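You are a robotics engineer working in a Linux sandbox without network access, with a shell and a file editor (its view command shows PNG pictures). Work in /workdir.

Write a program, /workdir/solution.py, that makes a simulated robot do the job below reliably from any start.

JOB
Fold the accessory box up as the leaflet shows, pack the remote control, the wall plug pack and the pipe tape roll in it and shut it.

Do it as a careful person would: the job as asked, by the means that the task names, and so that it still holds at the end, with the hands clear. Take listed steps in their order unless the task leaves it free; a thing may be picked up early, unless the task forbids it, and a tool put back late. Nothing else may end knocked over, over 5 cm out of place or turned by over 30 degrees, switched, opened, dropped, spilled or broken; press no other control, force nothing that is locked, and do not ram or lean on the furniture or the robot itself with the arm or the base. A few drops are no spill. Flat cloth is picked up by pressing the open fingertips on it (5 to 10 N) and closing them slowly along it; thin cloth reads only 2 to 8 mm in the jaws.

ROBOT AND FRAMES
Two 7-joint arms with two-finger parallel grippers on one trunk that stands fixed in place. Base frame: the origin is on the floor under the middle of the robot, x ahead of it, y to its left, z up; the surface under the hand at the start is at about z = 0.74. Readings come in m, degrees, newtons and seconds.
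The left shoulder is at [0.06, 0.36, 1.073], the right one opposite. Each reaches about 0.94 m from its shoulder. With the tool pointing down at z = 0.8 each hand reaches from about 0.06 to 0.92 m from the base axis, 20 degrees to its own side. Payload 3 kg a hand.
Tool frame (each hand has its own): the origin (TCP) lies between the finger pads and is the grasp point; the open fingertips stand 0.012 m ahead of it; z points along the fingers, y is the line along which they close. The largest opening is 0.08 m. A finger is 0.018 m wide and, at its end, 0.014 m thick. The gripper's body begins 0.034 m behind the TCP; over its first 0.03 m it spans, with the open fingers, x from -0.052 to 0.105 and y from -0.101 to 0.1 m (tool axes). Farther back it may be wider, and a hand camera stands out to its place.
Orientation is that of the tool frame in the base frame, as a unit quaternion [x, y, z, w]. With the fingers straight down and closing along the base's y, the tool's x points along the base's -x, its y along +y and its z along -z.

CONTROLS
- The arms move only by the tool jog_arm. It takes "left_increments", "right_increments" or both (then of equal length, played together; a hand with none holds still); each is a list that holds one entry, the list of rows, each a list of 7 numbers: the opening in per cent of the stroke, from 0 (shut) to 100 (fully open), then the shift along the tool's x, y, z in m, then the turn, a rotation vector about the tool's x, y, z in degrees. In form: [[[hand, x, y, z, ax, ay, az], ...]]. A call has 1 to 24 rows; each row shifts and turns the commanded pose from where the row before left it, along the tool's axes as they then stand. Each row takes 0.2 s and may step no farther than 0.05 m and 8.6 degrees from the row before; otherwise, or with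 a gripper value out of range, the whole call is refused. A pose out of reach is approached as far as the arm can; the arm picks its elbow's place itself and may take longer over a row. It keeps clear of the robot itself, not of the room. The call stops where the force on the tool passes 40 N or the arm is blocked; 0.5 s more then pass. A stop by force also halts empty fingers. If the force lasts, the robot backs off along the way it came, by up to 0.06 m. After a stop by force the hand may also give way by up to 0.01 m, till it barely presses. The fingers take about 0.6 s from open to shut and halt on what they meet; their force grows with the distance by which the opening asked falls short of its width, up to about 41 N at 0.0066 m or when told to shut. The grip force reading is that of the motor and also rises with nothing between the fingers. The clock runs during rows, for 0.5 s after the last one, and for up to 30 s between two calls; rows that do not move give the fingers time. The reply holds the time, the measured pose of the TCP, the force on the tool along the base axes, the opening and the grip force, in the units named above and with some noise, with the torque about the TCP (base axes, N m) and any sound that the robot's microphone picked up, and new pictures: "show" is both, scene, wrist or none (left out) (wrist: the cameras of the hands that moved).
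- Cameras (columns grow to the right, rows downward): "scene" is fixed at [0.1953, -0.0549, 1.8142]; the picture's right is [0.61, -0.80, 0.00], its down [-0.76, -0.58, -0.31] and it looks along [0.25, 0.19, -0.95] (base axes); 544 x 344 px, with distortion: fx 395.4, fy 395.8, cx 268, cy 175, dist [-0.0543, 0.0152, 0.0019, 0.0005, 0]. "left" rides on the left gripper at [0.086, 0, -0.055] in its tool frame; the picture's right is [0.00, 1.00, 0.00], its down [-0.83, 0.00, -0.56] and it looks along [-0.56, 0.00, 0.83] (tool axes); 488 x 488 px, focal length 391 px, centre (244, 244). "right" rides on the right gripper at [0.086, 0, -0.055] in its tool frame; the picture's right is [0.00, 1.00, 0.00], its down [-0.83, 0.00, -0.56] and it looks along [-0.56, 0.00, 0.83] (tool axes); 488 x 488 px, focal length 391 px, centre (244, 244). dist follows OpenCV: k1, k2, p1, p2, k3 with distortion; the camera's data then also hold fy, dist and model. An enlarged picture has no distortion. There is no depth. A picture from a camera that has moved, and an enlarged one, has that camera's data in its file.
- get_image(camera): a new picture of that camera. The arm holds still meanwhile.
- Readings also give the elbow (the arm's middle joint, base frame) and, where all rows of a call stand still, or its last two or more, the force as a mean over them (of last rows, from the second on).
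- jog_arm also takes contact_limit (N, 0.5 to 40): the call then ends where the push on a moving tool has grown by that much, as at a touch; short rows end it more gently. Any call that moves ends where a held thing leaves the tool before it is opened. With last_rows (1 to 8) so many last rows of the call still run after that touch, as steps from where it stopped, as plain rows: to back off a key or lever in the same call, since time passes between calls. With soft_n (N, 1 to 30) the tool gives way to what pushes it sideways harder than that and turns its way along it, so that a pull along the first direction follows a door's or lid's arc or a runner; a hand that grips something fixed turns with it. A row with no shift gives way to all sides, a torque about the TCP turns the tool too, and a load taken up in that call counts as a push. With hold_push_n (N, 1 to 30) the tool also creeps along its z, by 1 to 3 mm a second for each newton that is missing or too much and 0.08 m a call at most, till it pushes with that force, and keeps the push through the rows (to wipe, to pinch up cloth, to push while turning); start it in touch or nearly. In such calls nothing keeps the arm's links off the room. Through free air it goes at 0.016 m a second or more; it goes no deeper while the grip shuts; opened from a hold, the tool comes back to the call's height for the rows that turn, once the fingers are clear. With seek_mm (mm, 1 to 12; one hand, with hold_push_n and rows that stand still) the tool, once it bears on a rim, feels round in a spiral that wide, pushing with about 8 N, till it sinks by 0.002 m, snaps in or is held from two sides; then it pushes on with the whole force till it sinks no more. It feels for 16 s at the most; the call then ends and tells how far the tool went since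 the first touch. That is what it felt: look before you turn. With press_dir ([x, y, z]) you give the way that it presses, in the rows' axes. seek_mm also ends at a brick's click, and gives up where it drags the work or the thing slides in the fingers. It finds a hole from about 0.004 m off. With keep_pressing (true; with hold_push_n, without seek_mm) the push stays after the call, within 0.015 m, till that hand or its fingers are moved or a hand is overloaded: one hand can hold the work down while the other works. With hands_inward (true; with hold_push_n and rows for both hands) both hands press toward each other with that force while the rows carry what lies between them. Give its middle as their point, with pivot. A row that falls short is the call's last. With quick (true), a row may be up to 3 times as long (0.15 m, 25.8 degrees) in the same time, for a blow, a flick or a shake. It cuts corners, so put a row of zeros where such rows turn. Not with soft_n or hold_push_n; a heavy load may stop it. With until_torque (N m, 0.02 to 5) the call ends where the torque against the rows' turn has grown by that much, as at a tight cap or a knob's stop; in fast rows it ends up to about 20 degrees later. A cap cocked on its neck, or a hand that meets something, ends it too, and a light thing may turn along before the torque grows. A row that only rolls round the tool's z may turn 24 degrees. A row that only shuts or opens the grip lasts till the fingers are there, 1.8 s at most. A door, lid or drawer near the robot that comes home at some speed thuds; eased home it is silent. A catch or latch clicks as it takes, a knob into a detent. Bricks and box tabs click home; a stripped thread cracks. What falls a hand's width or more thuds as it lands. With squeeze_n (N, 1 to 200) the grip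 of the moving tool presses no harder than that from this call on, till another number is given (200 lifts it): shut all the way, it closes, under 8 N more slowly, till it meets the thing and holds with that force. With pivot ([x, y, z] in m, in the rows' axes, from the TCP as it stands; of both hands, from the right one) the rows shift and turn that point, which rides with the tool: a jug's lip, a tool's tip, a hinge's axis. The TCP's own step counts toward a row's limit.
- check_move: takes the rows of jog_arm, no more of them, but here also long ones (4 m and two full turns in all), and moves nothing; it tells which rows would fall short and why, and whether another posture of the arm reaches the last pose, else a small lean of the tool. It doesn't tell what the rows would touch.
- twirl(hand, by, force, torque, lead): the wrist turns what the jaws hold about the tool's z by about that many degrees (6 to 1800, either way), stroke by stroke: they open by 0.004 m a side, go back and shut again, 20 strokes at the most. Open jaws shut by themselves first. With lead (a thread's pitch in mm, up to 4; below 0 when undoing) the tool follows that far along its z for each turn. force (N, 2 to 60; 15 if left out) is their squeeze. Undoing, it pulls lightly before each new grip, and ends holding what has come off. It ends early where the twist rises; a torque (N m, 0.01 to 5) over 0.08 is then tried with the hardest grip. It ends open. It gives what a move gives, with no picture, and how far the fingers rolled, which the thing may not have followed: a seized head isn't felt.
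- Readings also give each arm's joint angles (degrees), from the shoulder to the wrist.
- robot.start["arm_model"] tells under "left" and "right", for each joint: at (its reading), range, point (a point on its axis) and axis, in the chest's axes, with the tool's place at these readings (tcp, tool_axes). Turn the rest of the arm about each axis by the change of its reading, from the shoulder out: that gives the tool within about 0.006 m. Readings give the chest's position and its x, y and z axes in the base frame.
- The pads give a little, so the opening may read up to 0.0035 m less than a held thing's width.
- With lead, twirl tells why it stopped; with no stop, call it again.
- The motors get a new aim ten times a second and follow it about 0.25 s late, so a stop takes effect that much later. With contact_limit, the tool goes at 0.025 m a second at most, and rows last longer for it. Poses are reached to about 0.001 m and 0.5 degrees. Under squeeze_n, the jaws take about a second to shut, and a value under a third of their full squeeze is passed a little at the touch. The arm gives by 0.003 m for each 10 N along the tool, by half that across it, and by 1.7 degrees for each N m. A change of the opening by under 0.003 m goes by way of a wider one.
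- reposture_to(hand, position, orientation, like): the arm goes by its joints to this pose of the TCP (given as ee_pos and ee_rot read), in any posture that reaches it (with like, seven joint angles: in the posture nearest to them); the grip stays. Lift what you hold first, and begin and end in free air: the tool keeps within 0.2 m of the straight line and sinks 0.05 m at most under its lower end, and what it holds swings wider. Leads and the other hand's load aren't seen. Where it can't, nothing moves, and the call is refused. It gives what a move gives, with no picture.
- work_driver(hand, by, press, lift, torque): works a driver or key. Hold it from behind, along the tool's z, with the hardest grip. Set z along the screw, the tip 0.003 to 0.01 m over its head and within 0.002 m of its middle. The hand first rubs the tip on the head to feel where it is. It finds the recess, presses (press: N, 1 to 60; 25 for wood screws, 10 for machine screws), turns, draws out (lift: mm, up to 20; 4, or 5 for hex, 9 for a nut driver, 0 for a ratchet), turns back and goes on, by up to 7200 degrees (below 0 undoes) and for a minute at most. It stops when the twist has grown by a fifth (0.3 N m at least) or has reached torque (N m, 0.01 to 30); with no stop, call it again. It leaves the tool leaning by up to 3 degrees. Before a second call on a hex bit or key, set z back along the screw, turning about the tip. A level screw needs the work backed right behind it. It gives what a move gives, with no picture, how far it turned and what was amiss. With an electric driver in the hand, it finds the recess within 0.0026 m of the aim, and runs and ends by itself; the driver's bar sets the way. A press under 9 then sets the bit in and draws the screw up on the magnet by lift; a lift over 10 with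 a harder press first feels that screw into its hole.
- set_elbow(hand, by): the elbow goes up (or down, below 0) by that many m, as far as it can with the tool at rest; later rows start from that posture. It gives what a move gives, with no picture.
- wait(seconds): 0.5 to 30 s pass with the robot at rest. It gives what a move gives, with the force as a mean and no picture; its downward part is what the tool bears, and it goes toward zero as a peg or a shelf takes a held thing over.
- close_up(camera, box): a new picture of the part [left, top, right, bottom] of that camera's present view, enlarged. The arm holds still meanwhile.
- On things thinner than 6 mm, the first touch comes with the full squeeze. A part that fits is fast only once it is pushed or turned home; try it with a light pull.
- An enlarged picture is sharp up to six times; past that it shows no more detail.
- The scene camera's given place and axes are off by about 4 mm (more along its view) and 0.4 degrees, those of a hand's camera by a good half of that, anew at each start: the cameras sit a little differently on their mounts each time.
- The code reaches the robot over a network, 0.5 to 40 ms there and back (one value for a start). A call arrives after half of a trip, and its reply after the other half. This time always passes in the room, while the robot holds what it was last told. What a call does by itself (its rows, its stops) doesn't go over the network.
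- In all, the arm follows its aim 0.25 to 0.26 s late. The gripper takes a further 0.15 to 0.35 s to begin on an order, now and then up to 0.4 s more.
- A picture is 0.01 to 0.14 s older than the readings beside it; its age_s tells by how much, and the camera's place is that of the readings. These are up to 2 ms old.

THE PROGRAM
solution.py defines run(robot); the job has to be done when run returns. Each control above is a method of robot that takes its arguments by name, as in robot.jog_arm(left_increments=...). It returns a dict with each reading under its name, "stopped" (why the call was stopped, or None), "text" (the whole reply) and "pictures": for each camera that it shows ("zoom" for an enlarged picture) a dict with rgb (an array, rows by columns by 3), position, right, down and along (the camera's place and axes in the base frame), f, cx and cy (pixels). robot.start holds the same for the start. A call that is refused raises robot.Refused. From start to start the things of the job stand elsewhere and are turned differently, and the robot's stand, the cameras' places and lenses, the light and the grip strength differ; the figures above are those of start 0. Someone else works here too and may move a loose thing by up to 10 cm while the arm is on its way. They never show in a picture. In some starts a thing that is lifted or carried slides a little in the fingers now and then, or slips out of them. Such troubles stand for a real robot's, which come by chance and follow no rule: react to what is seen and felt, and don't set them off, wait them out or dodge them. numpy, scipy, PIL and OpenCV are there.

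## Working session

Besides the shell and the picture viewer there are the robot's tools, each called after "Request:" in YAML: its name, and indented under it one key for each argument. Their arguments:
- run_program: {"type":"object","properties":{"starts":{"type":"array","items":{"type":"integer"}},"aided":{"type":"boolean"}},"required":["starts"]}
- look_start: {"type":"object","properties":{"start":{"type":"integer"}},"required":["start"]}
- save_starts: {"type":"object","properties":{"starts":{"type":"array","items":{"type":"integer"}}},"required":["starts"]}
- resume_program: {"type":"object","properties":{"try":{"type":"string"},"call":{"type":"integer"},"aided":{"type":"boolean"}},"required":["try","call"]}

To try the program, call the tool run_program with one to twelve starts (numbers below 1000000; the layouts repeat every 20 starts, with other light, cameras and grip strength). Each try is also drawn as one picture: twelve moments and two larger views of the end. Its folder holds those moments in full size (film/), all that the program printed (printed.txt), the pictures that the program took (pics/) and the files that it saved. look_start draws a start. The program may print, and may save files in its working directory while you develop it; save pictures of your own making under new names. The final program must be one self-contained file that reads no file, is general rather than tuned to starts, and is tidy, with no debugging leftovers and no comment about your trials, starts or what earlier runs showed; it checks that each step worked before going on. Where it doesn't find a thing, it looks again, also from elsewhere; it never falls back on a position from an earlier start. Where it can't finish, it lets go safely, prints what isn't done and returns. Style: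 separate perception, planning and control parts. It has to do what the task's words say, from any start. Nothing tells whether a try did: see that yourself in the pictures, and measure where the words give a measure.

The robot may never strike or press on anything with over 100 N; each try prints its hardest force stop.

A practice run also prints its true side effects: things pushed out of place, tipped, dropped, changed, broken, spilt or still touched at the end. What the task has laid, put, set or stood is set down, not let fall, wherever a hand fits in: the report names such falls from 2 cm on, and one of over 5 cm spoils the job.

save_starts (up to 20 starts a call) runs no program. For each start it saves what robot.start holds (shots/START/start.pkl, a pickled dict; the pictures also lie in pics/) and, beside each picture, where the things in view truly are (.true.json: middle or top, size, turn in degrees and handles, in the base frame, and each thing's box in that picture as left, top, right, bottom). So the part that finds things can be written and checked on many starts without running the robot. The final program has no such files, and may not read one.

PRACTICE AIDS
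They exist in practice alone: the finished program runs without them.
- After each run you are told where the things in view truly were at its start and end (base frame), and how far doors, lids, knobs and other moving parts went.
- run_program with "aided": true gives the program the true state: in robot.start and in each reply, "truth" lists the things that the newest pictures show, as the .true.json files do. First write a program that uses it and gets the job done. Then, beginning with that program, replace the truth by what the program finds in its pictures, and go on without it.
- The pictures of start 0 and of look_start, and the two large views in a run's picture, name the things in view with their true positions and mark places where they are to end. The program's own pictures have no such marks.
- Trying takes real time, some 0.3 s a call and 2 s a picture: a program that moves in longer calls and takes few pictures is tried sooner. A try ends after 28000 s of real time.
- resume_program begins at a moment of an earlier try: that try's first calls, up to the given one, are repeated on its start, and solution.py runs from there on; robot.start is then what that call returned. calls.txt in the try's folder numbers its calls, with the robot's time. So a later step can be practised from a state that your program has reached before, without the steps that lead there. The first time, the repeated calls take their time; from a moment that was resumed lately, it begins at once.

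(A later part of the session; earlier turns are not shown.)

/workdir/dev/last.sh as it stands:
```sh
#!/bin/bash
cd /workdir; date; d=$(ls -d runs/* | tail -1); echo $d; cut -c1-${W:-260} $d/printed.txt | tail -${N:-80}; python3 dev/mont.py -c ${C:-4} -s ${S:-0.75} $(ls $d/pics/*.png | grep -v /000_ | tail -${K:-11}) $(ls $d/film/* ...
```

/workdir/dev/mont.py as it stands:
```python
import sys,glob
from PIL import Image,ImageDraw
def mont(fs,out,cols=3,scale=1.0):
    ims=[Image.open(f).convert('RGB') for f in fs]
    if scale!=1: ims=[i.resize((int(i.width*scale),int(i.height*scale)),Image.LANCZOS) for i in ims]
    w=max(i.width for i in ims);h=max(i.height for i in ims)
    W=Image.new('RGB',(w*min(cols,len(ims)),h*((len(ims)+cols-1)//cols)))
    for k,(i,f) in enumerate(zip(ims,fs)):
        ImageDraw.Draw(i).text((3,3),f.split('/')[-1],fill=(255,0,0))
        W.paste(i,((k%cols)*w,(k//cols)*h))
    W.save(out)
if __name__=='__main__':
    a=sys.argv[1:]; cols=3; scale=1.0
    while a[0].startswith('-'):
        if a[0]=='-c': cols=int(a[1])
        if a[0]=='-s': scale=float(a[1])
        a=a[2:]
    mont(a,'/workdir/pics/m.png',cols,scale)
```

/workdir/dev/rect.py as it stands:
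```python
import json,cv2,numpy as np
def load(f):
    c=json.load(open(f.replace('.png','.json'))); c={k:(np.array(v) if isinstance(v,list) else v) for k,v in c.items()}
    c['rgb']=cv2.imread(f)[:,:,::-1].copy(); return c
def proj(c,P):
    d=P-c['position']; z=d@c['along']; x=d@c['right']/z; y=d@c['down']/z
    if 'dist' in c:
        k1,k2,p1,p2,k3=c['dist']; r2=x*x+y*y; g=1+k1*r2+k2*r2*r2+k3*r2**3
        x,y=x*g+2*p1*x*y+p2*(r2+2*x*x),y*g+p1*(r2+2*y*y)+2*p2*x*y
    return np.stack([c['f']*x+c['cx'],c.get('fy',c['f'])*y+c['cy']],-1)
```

Request:
run_program:
  starts: [1]
  aided: true

```text
start 1: the program ran to its end; ended at 43 s after 25 calls; force stops 0; side effects: kit box is still touched; picture: runs/014_start1/film.png
truly, at the start (base frame, m): accessory box middle [0.458, -0.015, 0.741], turned -87.0 degrees; remote control middle [0.672, 0.346, 0.749], turned 169.0 degrees; accessory box inside top [0.462, -0.015, 0.743], turned -87.0 degrees; wall plug pack middle [0.729, -0.217, 0.751], turned 1.0 degrees; pipe tape roll middle [0.408, -0.331, 0.752], turned 105.0 degrees; accessory box left lid wing middle [0.638, 0.108, 0.741], turned to 0.0 degrees (shut 90.0, open 0.0); accessory box left back ear middle [0.544, 0.116, 0.741], turned to 0.0 degrees (shut 90.0, open 0.0); accessory box left inner wall middle [0.449, 0.189, 0.741], turned to 0.0 degrees (shut 90.0, open 0.0); accessory box left wall top middle [0.451, 0.155, 0.741], turned to 0.0 degrees (shut 90.0, open 0.0); accessory box left outer wall middle [0.452, 0.12, 0.741], turned to 0.0 degrees (shut 90.0, open 0.0); accessory box right inner wall middle [0.467, -0.219, 0.741], turned to 0.0 degrees (shut 90.0, open 0.0); accessory box lid middle [0.643, -0.007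, 0.741], turned to -0.0 degrees (shut 90.0, open 0.0); accessory box right wall top middle [0.466, -0.185, 0.741], turned to 0.0 degrees (shut 90.0, open 0.0); accessory box back wall middle [0.551, -0.011, 0.741], turned to -0.0 degrees (shut 90.0, open 0.0); accessory box tuck flap middle [0.73, -0.003, 0.741], turned to -0.0 degrees (shut 90.0, open 0.0); accessory box right outer wall middle [0.464, -0.15, 0.741], turned to 0.0 degrees (shut 90.0, open 0.0)
truly, at the end (base frame, m): accessory box middle [0.43, -0.018, 0.741], turned -87.0 degrees; remote control middle [0.672, 0.346, 0.749], turned 169.0 degrees; accessory box inside top [0.434, -0.018, 0.743], turned -87.0 degrees; wall plug pack middle [0.729, -0.217, 0.751], turned 1.0 degrees; pipe tape roll middle [0.408, -0.331, 0.752], turned 105.0 degrees; accessory box back wall middle [0.523, -0.014, 0.741], turned to 0.0 degrees (shut 90.0, open 0.0); accessory box front wall middle [0.338, -0.022, 0.742], turned to 0.1 degrees (shut 90.0, open 0.0); accessory box right front ear middle [0.344, -0.149, 0.742], turned to 0.0 degrees (shut 90.0, open 0.0); accessory box left outer wall middle [0.424, 0.117, 0.741], turned to 0.0 degrees (shut 90.0, open 0.0); accessory box left back ear middle [0.516, 0.114, 0.742], turned to 0.0 degrees (shut 90.0, open 0.0); accessory box right outer wall middle [0.436, -0.153, 0.742], turned to 0.0 degrees (shut 90.0, open 0.0); accessory box right back ear middle [0.528, -0.141, 0.742], turned to 0.0 degrees (shut 90.0, open 0.0); accessory box left front ear middle [0.333, 0.105, 0.742], turned to 0.0 degrees (shut 90.0, open 0.0); accessory box left wall top middle [0.422, 0.152, 0.742], turned to 0.0 degrees (shut 90.0, open 0.0); accessory box lid middle [0.614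, -0.009, 0.741], turned to -0.0 degrees (shut 90.0, open 0.0); accessory box right wall top middle [0.438, -0.187, 0.742], turned to 0.0 degrees (shut 90.0, open 0.0)
truly, parts that move: accessory box left lid wing turns from 90 (shut) to 0 (open) degrees: 0 at the start, 0 to 0 on the way, 0 at the end; accessory box left back ear turns from 90 (shut) to 0 (open) degrees: 0 at the start, 0 to 0 on the way, 0 at the end; accessory box left inner wall turns from 90 (shut) to 0 (open) degrees: 0 at the start, 0 to 0 on the way, 0 at the end; accessory box left wall top turns from 90 (shut) to 0 (open) degrees: 0 at the start, 0 to 0 on the way, 0 at the end; accessory box left outer wall turns from 90 (shut) to 0 (open) degrees: 0 at the start, 0 to 0 on the way, 0 at the end; accessory box right inner wall turns from 90 (shut) to 0 (open) degrees: 0 at the start, 0 to 0 on the way, 0 at the end; accessory box lid turns from 90 (shut) to 0 (open) degrees: -0 at the start, -0 to -0 on the way, -0 at the end; accessory box right wall top turns from 90 (shut) to 0 (open) degrees: 0 at the start, 0 to 0 on the way, 0 at the end
 l t 8.6 tip [35.   9.2  3. ] err [-0.1 -0.8 -5. ] F [-2.6  0.5 13.9] w 0.0798
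 l t 11.1 tip [-11.7   9.5   3.1] err [ 3.2 -0.5 -4.9] F [ 5.3  1.5 12.5] w 0.08
   box ([0.431, -0.018, 0.741], -87.0, 0) {}
 r t 13.9 tip [-147.6  -40.5    5.1] err [-20.7  -0.5  23.1] F [-0.4 -0.1 -0.2] w 0.0
   box ([0.43, -0.018, 0.741], -87.0, 0) {}
6 r t 16.6 tip [-149.1  -39.    18.7] err [-21.9   1.   22.3] F [-0.5  0.5 -0.7] w 0.0
   box ([0.43, -0.018, 0.741], -87.0, 0) {}
      radial 0.5 moment 0.043
12 r t 19.3 tip [-149.1  -39.2   24.6] err [-22.7   0.8  21.7] F [-0.8 -0.5  0.7] w 0.0
   box ([0.43, -0.018, 0.741], -87.0, 0) {}
      radial 0.8 moment -0.043
18 r t 22.0 tip [-146.8  -38.7   31.1] err [-21.9   1.3  21.9] F [ 0.1 -0.3 -0.4] w 0.0
   box ([0.43, -0.018, 0.741], -87.0, 0) {}
      radial -0.1 moment 0.025
   box ([0.43, -0.018, 0.741], -87.0, 0) {}
24 r t 26.0 tip [-144.4  -38.    36.5] err [-21.8   2.   21.2] F [-0.7  0.3 -0.1] w 0.0
   box ([0.43, -0.018, 0.741], -87.0, 0) {}
      radial 0.7 moment 0.006
32 r t 28.7 tip [-139.4  -38.4   44.2] err [-20.7   1.7  21.2] F [-0.  -0.1 -1. ] w 0.0
   box ([0.43, -0.018, 0.741], -87.0, 0) {}
      radial 0.0 moment 0.062
   box ([0.43, -0.018, 0.741], -87.0, 0) {}
45 r t 32.7 tip [-132.9  -38.8   54. ] err [-22.6   1.2  19.8] F [-0.1  0.   1.2] w 0.0
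   box ([0.43, -0.018, 0.741], -87.0, 0) {}
      radial 0.1 moment -0.074
60 r t 35.4 tip [-119.5  -38.6   65.8] err [-21.8   1.4  21.4] F [ 0.1 -0.9  0.3] w 0.0
   box ([0.43, -0.018, 0.741], -87.0, 0) {}
      radial -0.1 moment -0.019
   box ([0.43, -0.018, 0.741], -87.0, 0) {}
   box ([0.43, -0.018, 0.741], -87.0, 0) {}
84.36233687400818
```

```bash
/workdir/dev/last.sh | head -14
```

```text
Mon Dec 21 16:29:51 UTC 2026
runs/014_start1
 l t 8.6 tip [35.   9.2  3. ] err [-0.1 -0.8 -5. ] F [-2.6  0.5 13.9] w 0.0798
 l t 11.1 tip [-11.7   9.5   3.1] err [ 3.2 -0.5 -4.9] F [ 5.3  1.5 12.5] w 0.08
   box ([0.431, -0.018, 0.741], -87.0, 0) {}
 r t 13.9 tip [-147.6  -40.5    5.1] err [-20.7  -0.5  23.1] F [-0.4 -0.1 -0.2] w 0.0
   box ([0.43, -0.018, 0.741], -87.0, 0) {}
6 r t 16.6 tip [-149.1  -39.    18.7] err [-21.9   1.   22.3] F [-0.5  0.5 -0.7] w 0.0
   box ([0.43, -0.018, 0.741], -87.0, 0) {}
      radial 0.5 moment 0.043
12 r t 19.3 tip [-149.1  -39.2   24.6] err [-22.7   0.8  21.7] F [-0.8 -0.5  0.7] w 0.0
   box ([0.43, -0.018, 0.741], -87.0, 0) {}
      radial 0.8 moment -0.043
18 r t 22.0 tip [-146.8  -38.7   31.1] err [-21.9   1.3  21.9] F [ 0.1 -0.3 -0.4] w 0.0
```

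```bash
cd /workdir/dev
cat > kin.py <<'E'
import numpy as np, pickle
from scipy.spatial.transform import Rotation as Rot
S0=pickle.load(open('/workdir/shots/0/start.pkl','rb'))
def rod(a,t):
    K=np.array([[0,-a[2],a[1]],[a[2],0,-a[0]],[-a[1],a[0],0]]); return np.eye(3)+np.sin(t)*K+(1-np.cos(t))*K@K
class Kin:
    def __init__(s,hand,start=S0):
        m=start['arm_model'][hand]; o=np.array([0,0,1.073])
        s.at=np.radians(m['at']); s.lim=np.radians(m['range']); s.pt=np.array(m['point'])+o; s.ax=np.array(m['axis']); s.ax/=np.linalg.norm(s.ax,axis=1)[:,None]
        s.tcp=np.array(m['tcp'])+o; s.R0=Rot.from_matrix(np.array(m['tool_axes']).T).as_matrix()
    def fk(s,q):
        R=np.eye(3); t=np.zeros(3); P=[];Z=[];T=[]
        for i in range(7):
            P.append(R@s.pt[i]+t); Z.append(R@s.ax[i])
            Ri=rod(s.ax[i],q[i]-s.at[i]); t=t+R@(s.pt[i]-Ri@s.pt[i]); R=R@Ri; T.append((R,t))
        return R@s.tcp+t,R@s.R0,np.array(P),np.array(Z),T
    def ik(s,p,R,q0,margin=np.radians(3),n=60,pull=0.0):
        q=np.array(q0,float); lo,hi=s.lim[:,0]+margin,s.lim[:,1]-margin
        for it in range(n):
            pp,RR,P,Z,_=s.fk(q); e=np.r_[p-pp,0.3*Rot.from_matrix(R@RR.T).as_rotvec()]
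            if np.linalg.norm(e)<2e-4: return q,True
            J=np.vstack([np.cross(Z,pp-P).T,0.3*Z.T]); free=np.ones(7,bool)
            for k in range(3):
                Jf=J*free; dq=Jf.T@np.linalg.solve(Jf@Jf.T+1e-4*np.eye(6),e)
                bad=((q<=lo)&(dq<0))|((q>=hi)&(dq>0))
                if not bad.any(): break
                free&=~bad
            dq*=min(1,0.3/max(1e-9,abs(dq).max())); q=np.clip(q+dq,lo,hi)
        return q,False
if __name__=='__main__':
    np.set_printoptions(precision=3,suppress=True,linewidth=200)
    k=Kin('right')
    for q in ([30.9,21.6,6.9,154.7,-32.4,4.5,67.0],[20.4,72.4,11.8,28.2,2.0,111.3,24.4],[0,0,0,0,0,0,0]):
        p,R,P,Z,_=k.fk(np.radians(q)); print(p); 
    print(P,Z,R)
    k=Kin('left'); p,R,P,Z,_=k.fk(np.zeros(7)); print(p,P,Z,R)
E
python3 kin.py
cd /workdir; python3 - <<'E'
import sys,json; sys.path.insert(0,'dev')
from rect import *
tiles=[]
for i in range(20):
    c=load(f'shots/{i}/pics/000_scene.png')
    s=400; xs=1.1-np.arange(int(1.1*s))/s; ys=0.5-np.arange(int(1.0*s))/s
    P=np.stack(np.broadcast_arrays(xs[:,None],ys[None,:],0.74),-1); q=proj(c,P).astype(np.float32)
    im=cv2.remap(c['rgb'],q[...,0],q[...,1],cv2.INTER_LINEAR)
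    for x in (0.1,0.2,0.3,0.4,0.8,0.9): cv2.line(im,(0,int((1.1-x)*s)),(400,int((1.1-x)*s)),(255,0,0),1)
    cv2.putText(im,str(i),(5,20),0,0.7,(255,255,0),2); tiles.append(im)
M=np.vstack([np.hstack(tiles[r*5:r*5+5]) for r in range(4)]); cv2.imwrite('pics/m.png',cv2.resize(M,None,fx=0.85,fy=0.85,interpolation=cv2.INTER_AREA)[:,:,::-1])
E
```

```text
[ 0.326 -0.091  0.753]
[ 0.668 -0.04   0.888]
[-0.028 -0.36   1.98 ]
[[ 0.06  -0.36   1.073]
 [ 0.06  -0.36   1.073]
 [ 0.06  -0.36   1.389]
 [ 0.142 -0.36   1.389]
 [ 0.06  -0.36   1.773]
 [ 0.06  -0.36   1.773]
 [-0.028 -0.36   1.88 ]] [[ 0.  0.  1.]
 [ 0.  1.  0.]
 [ 0.  0.  1.]
 [ 0.  1. -0.]
 [-0.  0.  1.]
 [ 0.  1. -0.]
 [-0.  0.  1.]] [[ 1.  0. -0.]
 [-0.  1.  0.]
 [ 0. -0.  1.]]
[-0.028  0.36   1.98 ] [[ 0.06   0.36   1.073]
 [ 0.06   0.36   1.073]
 [ 0.06   0.36   1.389]
 [ 0.142  0.36   1.389]
 [ 0.06   0.36   1.773]
 [ 0.06   0.36   1.773]
 [-0.028  0.36   1.88 ]] [[ 0.  0. -1.]
 [-0.  1.  0.]
 [-0.  0. -1.]
 [-0.  1.  0.]
 [-0.  0. -1.]
 [-0.  1.  0.]
 [ 0.  0. -1.]] [[ 1. -0. -0.]
 [ 0.  1. -0.]
 [ 0.  0.  1.]]
```

View /workdir/pics/m.png

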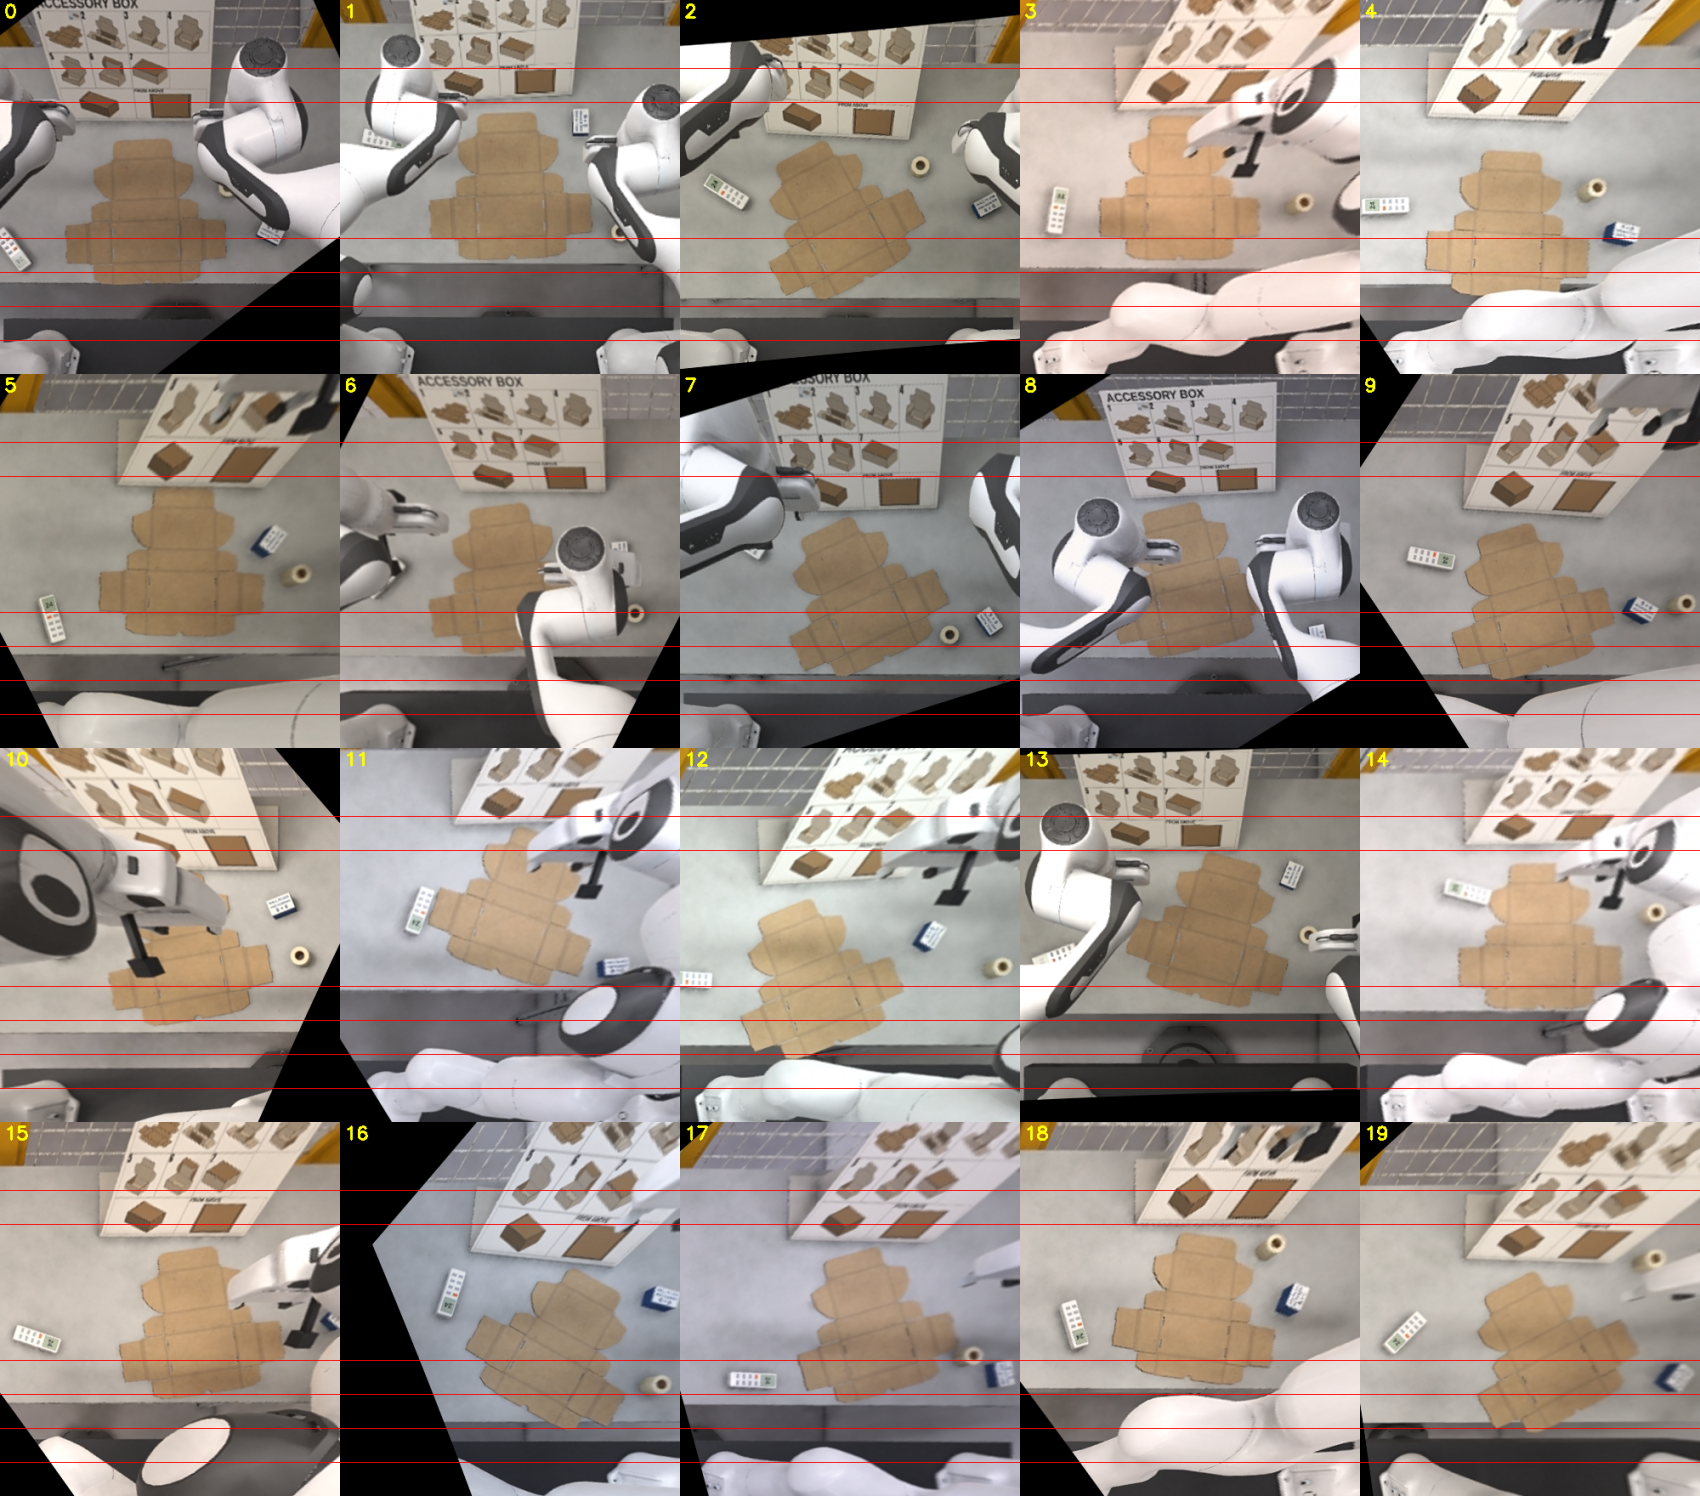

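```bash
cd /workdir; ls; ls dev runs; cat dev/lib0.py
```

```text
dev
pics
runs
shots
solution.py
start0
dev:
e1.py
e10.py
e2.py
e3.py
e4.py
e5.py
e6.py
e7.py
e8.py
e9.py
kin.py
last.sh
lib0.py
mont.py
rect.py

runs:
002_start1
003_start1
004_start1
005_start1
006_start1
007_start1
008_start1
009_start1
010_start1
011_start1
012_start1
013_start1
014_start1
import numpy as np, pickle, time
from scipy.spatial.transform import Rotation as Rot
np.set_printoptions(precision=4,suppress=True,linewidth=200)
DOWN=np.diag([-1.,1.,-1.])
def rx(d): return Rot.from_euler('x',d,degrees=True).as_matrix()
def ry(d): return Rot.from_euler('y',d,degrees=True).as_matrix()
def rz(d): return Rot.from_euler('z',d,degrees=True).as_matrix()
def A(*a): return np.array(a,float)
class Bot:
    def __init__(s,robot):
        s.robot=robot; s.r=robot.start; s.cmd={}; s.open={}
        for h in ('left','right'):
            s.sync(h); s.open[h]=min(100,max(0,s.r[h+'_gripper_width']/0.0008))
    def pose(s,h): return np.array(s.r[h+'_ee_pos']),Rot.from_quat(s.r[h+'_ee_rot']).as_matrix()
    def sync(s,h): s.cmd[h]=s.pose(h)
    def F(s,h): return np.array(s.r[h+'_ft_force'])
    def go(s,left=None,right=None,step=0.04,turn=8.0,**kw):
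        ways={h:w for h,w in (('left',left),('right',right)) if w is not None}
        ways={h:([w] if isinstance(w,tuple) else w) for h,w in ways.items()}
        n=max(len(w) for w in ways.values())
        rows={h:[] for h in ways}; cur={h:s.cmd[h] for h in ways}; poses={h:[] for h in ways}
        for i in range(n):
            k=1
            for h,w in ways.items():
                p,R=w[min(i,len(w)-1)][:2]
                k=max(k,int(np.ceil(np.linalg.norm(p-cur[h][0])/step-1e-9)),int(np.ceil(np.degrees(Rot.from_matrix(cur[h][1].T@R).magnitude())/turn-1e-9)))
            for h,w in ways.items():
                wp=w[min(i,len(w)-1)]; p,R=wp[:2]
                if len(wp)>2 and wp[2] is not None: s.open[h]=wp[2]
                p0,R0=cur[h]; rv=Rot.from_matrix(R0.T@R).as_rotvec()/k
                for j in range(k):
                    Rj=R0@Rot.from_rotvec(rv*j).as_matrix()
                    rows[h].append([float(s.open[h]),*map(float,Rj.T@(p-p0)/k),*map(float,np.degrees(rv))])
                    poses[h].append((p0+(p-p0)*(j+1)/k,R0@Rot.from_rotvec(rv*(j+1)).as_matrix()))
                cur[h]=(p,R)
        N=len(next(iter(rows.values())))
        for a in range(0,N,24):
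            k2=dict(kw)
            if a+24<N: k2.pop('show',None)
            s.r=s.robot.jog_arm(**{h+'_increments':[rows[h][a:a+24]] for h in ways},**k2)
            if s.r['stopped']:
                print('STOP',s.r['stopped'][:90])
                for h in ways: s.sync(h)
                return False
            for h in ways: s.cmd[h]=poses[h][min(a+24,N)-1]
        return True
    def repost(s,h,p,R,like=None):
        kw={'like':list(map(float,like))} if like is not None else {}
        s.r=s.robot.reposture_to(hand=h,position=list(map(float,p)),orientation=list(map(float,Rot.from_matrix(R).as_quat())),**kw)
        s.cmd[h]=(np.array(p),R)
    def rep(s,h,tag=''):
        p,R=s.pose(h)
        print(tag,h[0],'t',s.r['time'],'p',p,'err',np.round((p-s.cmd[h][0])*1e3,1),np.round(np.degrees(Rot.from_matrix(R@s.cmd[h][1].T).as_rotvec()),1),'F',s.F(h),'M',s.r[h+'_moment'],'w',s.r[h+'_gripper_width'],'q',s.r[h+'_joint angles'])
def lookR(along,right):
    """tool rotation so that the wrist camera looks along `along` with picture right `right`"""
    along=np.array(along,float);along/=np.linalg.norm(along); right=np.array(right,float); right-=along*(right@along); right/=np.linalg.norm(right)
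    C=np.array([right,np.cross(along,right),along]).T
    Ct=np.array([[0,1,0],[-0.827,0,-0.562],[-0.562,0,0.827]]).T
    return Rot.from_matrix(C@Ct.T).as_matrix()
CAM=A(0.086,0,-0.055)
def truth(r):
    t=r.get('truth')
    if isinstance(t,dict): t=t.get('things',t)
    return {x['name'].replace('accessory box ',''):x for x in t}
def angles(r):
    T=truth(r); b=T.get('accessory box')
    print('   t',r['time'],'box',b and (b['centre'],b['yaw'],b['tilt']),{k:v['now'] for k,v in T.items() if 'now' in v})
def frame(T):
    l,r=T['left inner wall'],T['right inner wall']
    d=A(*l['centre'])-A(*r['centre']); th=np.degrees(np.arctan2(-d[0],d[1]))
    c=(A(*l['centre'])+A(*r['centre']))/2; c[2]=0.74
    return c,rz(th)
def rep(s,h,tag=''):
    p,R=s.pose(h); tip=s.B.T@(p+R[:,2]*0.012-s.c)*1e3
    print(tag,h[0],'t',s.r['time'],'tip',np.round(tip,1),'err',np.round(s.B.T@(p-s.cmd[h][0])*1e3,1),'F',np.round(s.B.T@s.F(h),1),'w',s.r[h+'_gripper_width'])
Bot.rep=rep
def W(s,u,v,w,R,o=None):
    R=s.B@R; return (s.c+s.B@A(u,v,w)/1e3-R[:,2]*0.012,R,o)
Bot.W=W
def pd(s,h,d): return list(map(float,s.cmd[h][1].T@s.B@np.array(d,float)))
Bot.pd=pd
def angles(r,names=None):
    T=truth(r); b=T.get('accessory box')
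    print('   box',b and (b['centre'],b['yaw'],b['tilt']),{k:v['now'] for k,v in T.items() if 'now' in v and (abs(v['now'])>0.25 if names is None else k in names)})
def tipof(s,h):
    p,R=s.pose(h); return s.B.T@(p+R[:,2]*0.012-s.c)*1e3
Bot.tip=tipof
```

```bash
cd /workdir; cat dev/kin.py; cat dev/rect.py; cat dev/last.sh; cat dev/e10.py; ls shots/1 shots/1/pics
```

```text
import numpy as np, pickle
from scipy.spatial.transform import Rotation as Rot
S0=pickle.load(open('/workdir/shots/0/start.pkl','rb'))
def rod(a,t):
    K=np.array([[0,-a[2],a[1]],[a[2],0,-a[0]],[-a[1],a[0],0]]); return np.eye(3)+np.sin(t)*K+(1-np.cos(t))*K@K
class Kin:
    def __init__(s,hand,start=S0):
        m=start['arm_model'][hand]; o=np.array([0,0,1.073])
        s.at=np.radians(m['at']); s.lim=np.radians(m['range']); s.pt=np.array(m['point'])+o; s.ax=np.array(m['axis']); s.ax/=np.linalg.norm(s.ax,axis=1)[:,None]
        s.tcp=np.array(m['tcp'])+o; s.R0=Rot.from_matrix(np.array(m['tool_axes']).T).as_matrix()
    def fk(s,q):
        R=np.eye(3); t=np.zeros(3); P=[];Z=[];T=[]
        for i in range(7):
            P.append(R@s.pt[i]+t); Z.append(R@s.ax[i])
            Ri=rod(s.ax[i],q[i]-s.at[i]); t=t+R@(s.pt[i]-Ri@s.pt[i]); R=R@Ri; T.append((R,t))
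        return R@s.tcp+t,R@s.R0,np.array(P),np.array(Z),T
    def ik(s,p,R,q0,margin=np.radians(3),n=60,pull=0.0):
        q=np.array(q0,float); lo,hi=s.lim[:,0]+margin,s.lim[:,1]-margin
        for it in range(n):
            pp,RR,P,Z,_=s.fk(q); e=np.r_[p-pp,0.3*Rot.from_matrix(R@RR.T).as_rotvec()]
            if np.linalg.norm(e)<2e-4: return q,True
            J=np.vstack([np.cross(Z,pp-P).T,0.3*Z.T]); free=np.ones(7,bool)
            for k in range(3):
                Jf=J*free; dq=Jf.T@np.linalg.solve(Jf@Jf.T+1e-4*np.eye(6),e)
                bad=((q<=lo)&(dq<0))|((q>=hi)&(dq>0))
                if not bad.any(): break
                free&=~bad
            dq*=min(1,0.3/max(1e-9,abs(dq).max())); q=np.clip(q+dq,lo,hi)
        return q,False
if __name__=='__main__':
    np.set_printoptions(precision=3,suppress=True,linewidth=200)
    k=Kin('right')
    for q in ([30.9,21.6,6.9,154.7,-32.4,4.5,67.0],[20.4,72.4,11.8,28.2,2.0,111.3,24.4],[0,0,0,0,0,0,0]):
        p,R,P,Z,_=k.fk(np.radians(q)); print(p); 
    print(P,Z,R)
    k=Kin('left'); p,R,P,Z,_=k.fk(np.zeros(7)); print(p,P,Z,R)
import json,cv2,numpy as np
def load(f):
    c=json.load(open(f.replace('.png','.json'))); c={k:(np.array(v) if isinstance(v,list) else v) for k,v in c.items()}
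    c['rgb']=cv2.imread(f)[:,:,::-1].copy(); return c
def proj(c,P):
    d=P-c['position']; z=d@c['along']; x=d@c['right']/z; y=d@c['down']/z
    if 'dist' in c:
        k1,k2,p1,p2,k3=c['dist']; r2=x*x+y*y; g=1+k1*r2+k2*r2*r2+k3*r2**3
        x,y=x*g+2*p1*x*y+p2*(r2+2*x*x),y*g+p1*(r2+2*y*y)+2*p2*x*y
    return np.stack([c['f']*x+c['cx'],c.get('fy',c['f'])*y+c['cy']],-1)
#!/bin/bash
cd /workdir; date; d=$(ls -d runs/* | tail -1); echo $d; cut -c1-${W:-260} $d/printed.txt | tail -${N:-80}; python3 dev/mont.py -c ${C:-4} -s ${S:-0.75} $(ls $d/pics/*.png | grep -v /000_ | tail -${K:-11}) $(ls $d/film/*.png | tail -1)
def run(robot):
    t0=time.time()
    b=Bot(robot); b.c=A(0.458,-0.0152,0.74); b.B=rz(2.55); W=b.W
    RL=rz(175)@DOWN
    b.repost('left',*W(35,30,200,RL)[:2]); b.go(right=W(-136,-200,250,DOWN,0))
    b.go(left=W(35,10,8,RL))
    b.go(left=[W(35,10,8,RL)]*3,hold_push_n=12); b.rep('left')
    b.go(left=W(-15,10,8,RL),step=0.005,show='both'); b.rep('left'); angles(b.r)
    b.c=A(*truth(b.r)['accessory box']['centre'])*A(1,1,0)+A(0,0,0.74)
    RR=ry(-35)@DOWN
    def C(u,w,R,s=6):  # point of the finger's +u face, s mm from the tip, at (u,w)
        t=A(u,-40,w)-R@A(-9,0,-s)
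        return W(*t,R)
    b.go(right=[C(-145,100,RR),C(-145,-8,RR),C(-123,-8,RR)],show='wrist'); b.rep('right'); angles(b.r)
    def arc(a,r=58): 
        m=np.radians(a); return C(-61.5-r*np.cos(m)-1.5*np.sin(m),1.5+r*np.sin(m)-1.5*np.cos(m),RR,6)
    a0=-4
    for a in (6,12,18,24,32,45,60):
        b.go(right=[arc(x,62) for x in np.linspace(a0,a,4)[1:]]); b.r=robot.wait(seconds=1); b.rep('right',a); angles(b.r)
        m=np.radians(truth(b.r)['front wall']['now']); F=b.B.T@b.F('right'); print('      radial %.1f moment %.3f'%(F@A(-np.cos(m),0,np.sin(m)),-F@A(np.sin(m),0,np.cos(m))*0.062))
        a0=a
        if a in (18,32,60):
            b.go(right=[arc(x,62) for x in np.linspace(a,max(-4,a-45),5)[1:]]); angles(b.r); a0=max(-4,a-45)
    b.r=robot.wait(seconds=5); angles(b.r)
    b.go(right=arc(a0,62),show='both')
    print(time.time()-t0)
shots/1:
pics
start.pkl

shots/1/pics:
000_left.json
000_left.png
000_left.true.json
000_right.json
000_right.png
000_right.true.json
000_scene.json
000_scene.png
000_scene.true.json
```

View /workdir/start0/pics/000_scene.png

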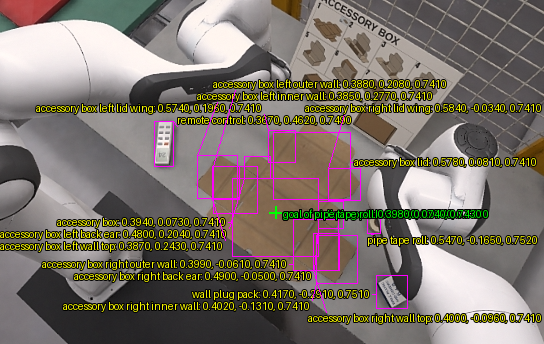

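```bash
cd /workdir; ls pics | head -50; cat shots/1/pics/000_scene.true.json | head -c 7000; cat runs/014_start1/printed.txt | cut -c1-220
```

```text
m.png
m1.png
m2.png
rect.png
rect_clean.png
{"time_s": 0.0, "things": [{"name": "accessory box", "centre": [0.458, -0.015, 0.741], "size": [0.206, 0.123, 0.003], "yaw": -87.0, "tilt": 0, "foot_top_z": [0.74, 0.743], "box": [232, 174, 297, 214]}, {"name": "remote control", "centre": [0.672, 0.346, 0.749], "size": [0.044, 0.135, 0.018], "yaw": 169.0, "tilt": 0, "foot_top_z": [0.74, 0.758], "box": [137, 124, 174, 141]}, {"name": "accessory box inside", "top": [0.462, -0.015, 0.743], "size": [0.162, 0.096], "yaw": -87.0}, {"name": "wall plug pack", "centre": [0.729, -0.217, 0.751], "size": [0.07, 0.045, 0.022], "yaw": 1.0, "tilt": 0, "foot_top_z": [0.74, 0.762], "box": [314, 107, 329, 128]}, {"name": "pipe tape roll", "centre": [0.408, -0.331, 0.752], "size": [0.052, 0.049, 0.025], "yaw": 105.0, "tilt": 0, "foot_top_z": [0.74, 0.765], "box": [353, 200, 367, 216]}, {"name": "accessory box left lid wing", "centre": [0.638, 0.108, 0.741], "handles": [[0.65, 0.132, 0.741]], "moves": "turns", "axis": [1.0, 0.04, 0.0], "pivot": [0.637, 0.085, 0.741], "now": 0.0, "shut_open": [90.0, 0.0], "box": [218, 129, 235, 159]}, {"name": "accessory box left back ear", "centre": [0.544, 0.116, 0.741], "handles": [[0.539, 0.138, 0.741]], "moves": "turns", "axis": [1.0, 0.04, 0.0], "pivot": [0.548, 0.089, 0.741], "now": 0.0, "shut_open": [90.0, 0.0], "box": [216, 160, 233, 178]}, {"name": "accessory box left inner wall", "centre": [0.449, 0.189, 0.741], "handles": [[0.448, 0.212, 0.741]], "moves": "turns", "axis": [1.0, 0.04, 0.0], "pivot": [0.451, 0.158, 0.741], "now": 0.0, "shut_open": [90.0, 0.0], "box": [192, 179, 212, 215]}, {"name": "accessory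 box left wall top", "centre": [0.451, 0.155, 0.741], "moves": "turns", "axis": [1.0, 0.04, 0.0], "pivot": [0.451, 0.151, 0.741], "now": 0.0, "shut_open": [90.0, 0.0], "box": [211, 179, 213, 214]}, {"name": "accessory box left outer wall", "centre": [0.452, 0.12, 0.741], "moves": "turns", "axis": [1.0, 0.04, 0.0], "pivot": [0.454, 0.088, 0.741], "now": 0.0, "shut_open": [90.0, 0.0], "box": [212, 177, 233, 215]}, {"name": "accessory box right inner wall", "centre": [0.467, -0.219, 0.741], "handles": [[0.468, -0.242, 0.741]], "moves": "turns", "axis": [-1.0, -0.04, 0.0], "pivot": [0.466, -0.188, 0.741], "now": 0.0, "shut_open": [90.0, 0.0], "box": [315, 174, 337, 209]}, {"name": "accessory box lid", "centre": [0.643, -0.007, 0.741], "moves": "turns", "axis": [0.04, -1.0, 0.0], "pivot": [0.583, -0.01, 0.741], "now": -0.0, "shut_open": [90.0, 0.0], "box": [233, 124, 290, 159]}, {"name": "accessory box right wall top", "centre": [0.466, -0.185, 0.741], "moves": "turns", "axis": [-1.0, -0.04, 0.0], "pivot": [0.466, -0.181, 0.741], "now": 0.0, "shut_open": [90.0, 0.0], "box": [313, 174, 318, 209]}, {"name": "accessory box back wall", "centre": [0.551, -0.011, 0.741], "moves": "turns", "axis": [0.04, -1.0, 0.0], "pivot": [0.52, -0.012, 0.741], "now": -0.0, "shut_open": [90.0, 0.0], "box": [233, 156, 293, 178]}, {"name": "accessory box tuck flap", "centre": [0.73, -0.003, 0.741], "handles": [[0.75, -0.002, 0.741]], "moves": "turns", "axis": [0.04, -1.0, 0.0], "pivot": [0.702, -0.004, 0.741], "now": -0.0, "shut_open": [90.0, 0.0], "box": [234, 109, 286, 126]}, {"name": "accessory box right outer wall", "centre": [0.464, -0.15, 0.741], "moves": "turns", "axis": [-1.0, -0.04, 0.0], "pivot": [0.463, -0.118, 0.741], "now": 0.0, "shut_open": [90.0, 0.0], "box": [294, 173, 316, 211]}]}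 l t 8.6 tip [35.   9.2  3. ] err [-0.1 -0.8 -5. ] F [-2.6  0.5 13.9] w 0.0798
 l t 11.1 tip [-11.7   9.5   3.1] err [ 3.2 -0.5 -4.9] F [ 5.3  1.5 12.5] w 0.08
   box ([0.431, -0.018, 0.741], -87.0, 0) {}
 r t 13.9 tip [-147.6  -40.5    5.1] err [-20.7  -0.5  23.1] F [-0.4 -0.1 -0.2] w 0.0
   box ([0.43, -0.018, 0.741], -87.0, 0) {}
6 r t 16.6 tip [-149.1  -39.    18.7] err [-21.9   1.   22.3] F [-0.5  0.5 -0.7] w 0.0
   box ([0.43, -0.018, 0.741], -87.0, 0) {}
      radial 0.5 moment 0.043
12 r t 19.3 tip [-149.1  -39.2   24.6] err [-22.7   0.8  21.7] F [-0.8 -0.5  0.7] w 0.0
   box ([0.43, -0.018, 0.741], -87.0, 0) {}
      radial 0.8 moment -0.043
18 r t 22.0 tip [-146.8  -38.7   31.1] err [-21.9   1.3  21.9] F [ 0.1 -0.3 -0.4] w 0.0
   box ([0.43, -0.018, 0.741], -87.0, 0) {}
      radial -0.1 moment 0.025
   box ([0.43, -0.018, 0.741], -87.0, 0) {}
24 r t 26.0 tip [-144.4  -38.    36.5] err [-21.8   2.   21.2] F [-0.7  0.3 -0.1] w 0.0
   box ([0.43, -0.018, 0.741], -87.0, 0) {}
      radial 0.7 moment 0.006
32 r t 28.7 tip [-139.4  -38.4   44.2] err [-20.7   1.7  21.2] F [-0.  -0.1 -1. ] w 0.0
   box ([0.43, -0.018, 0.741], -87.0, 0) {}
      radial 0.0 moment 0.062
   box ([0.43, -0.018, 0.741], -87.0, 0) {}
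45 r t 32.7 tip [-132.9  -38.8   54. ] err [-22.6   1.2  19.8] F [-0.1  0.   1.2] w 0.0
   box ([0.43, -0.018, 0.741], -87.0, 0) {}
      radial 0.1 moment -0.074
60 r t 35.4 tip [-119.5  -38.6   65.8] err [-21.8   1.4  21.4] F [ 0.1 -0.9  0.3] w 0.0
   box ([0.43, -0.018, 0.741], -87.0, 0) {}
      radial -0.1 moment -0.019
   box ([0.43, -0.018, 0.741], -87.0, 0) {}
   box ([0.43, -0.018, 0.741], -87.0, 0) {}
84.36233687400818
```

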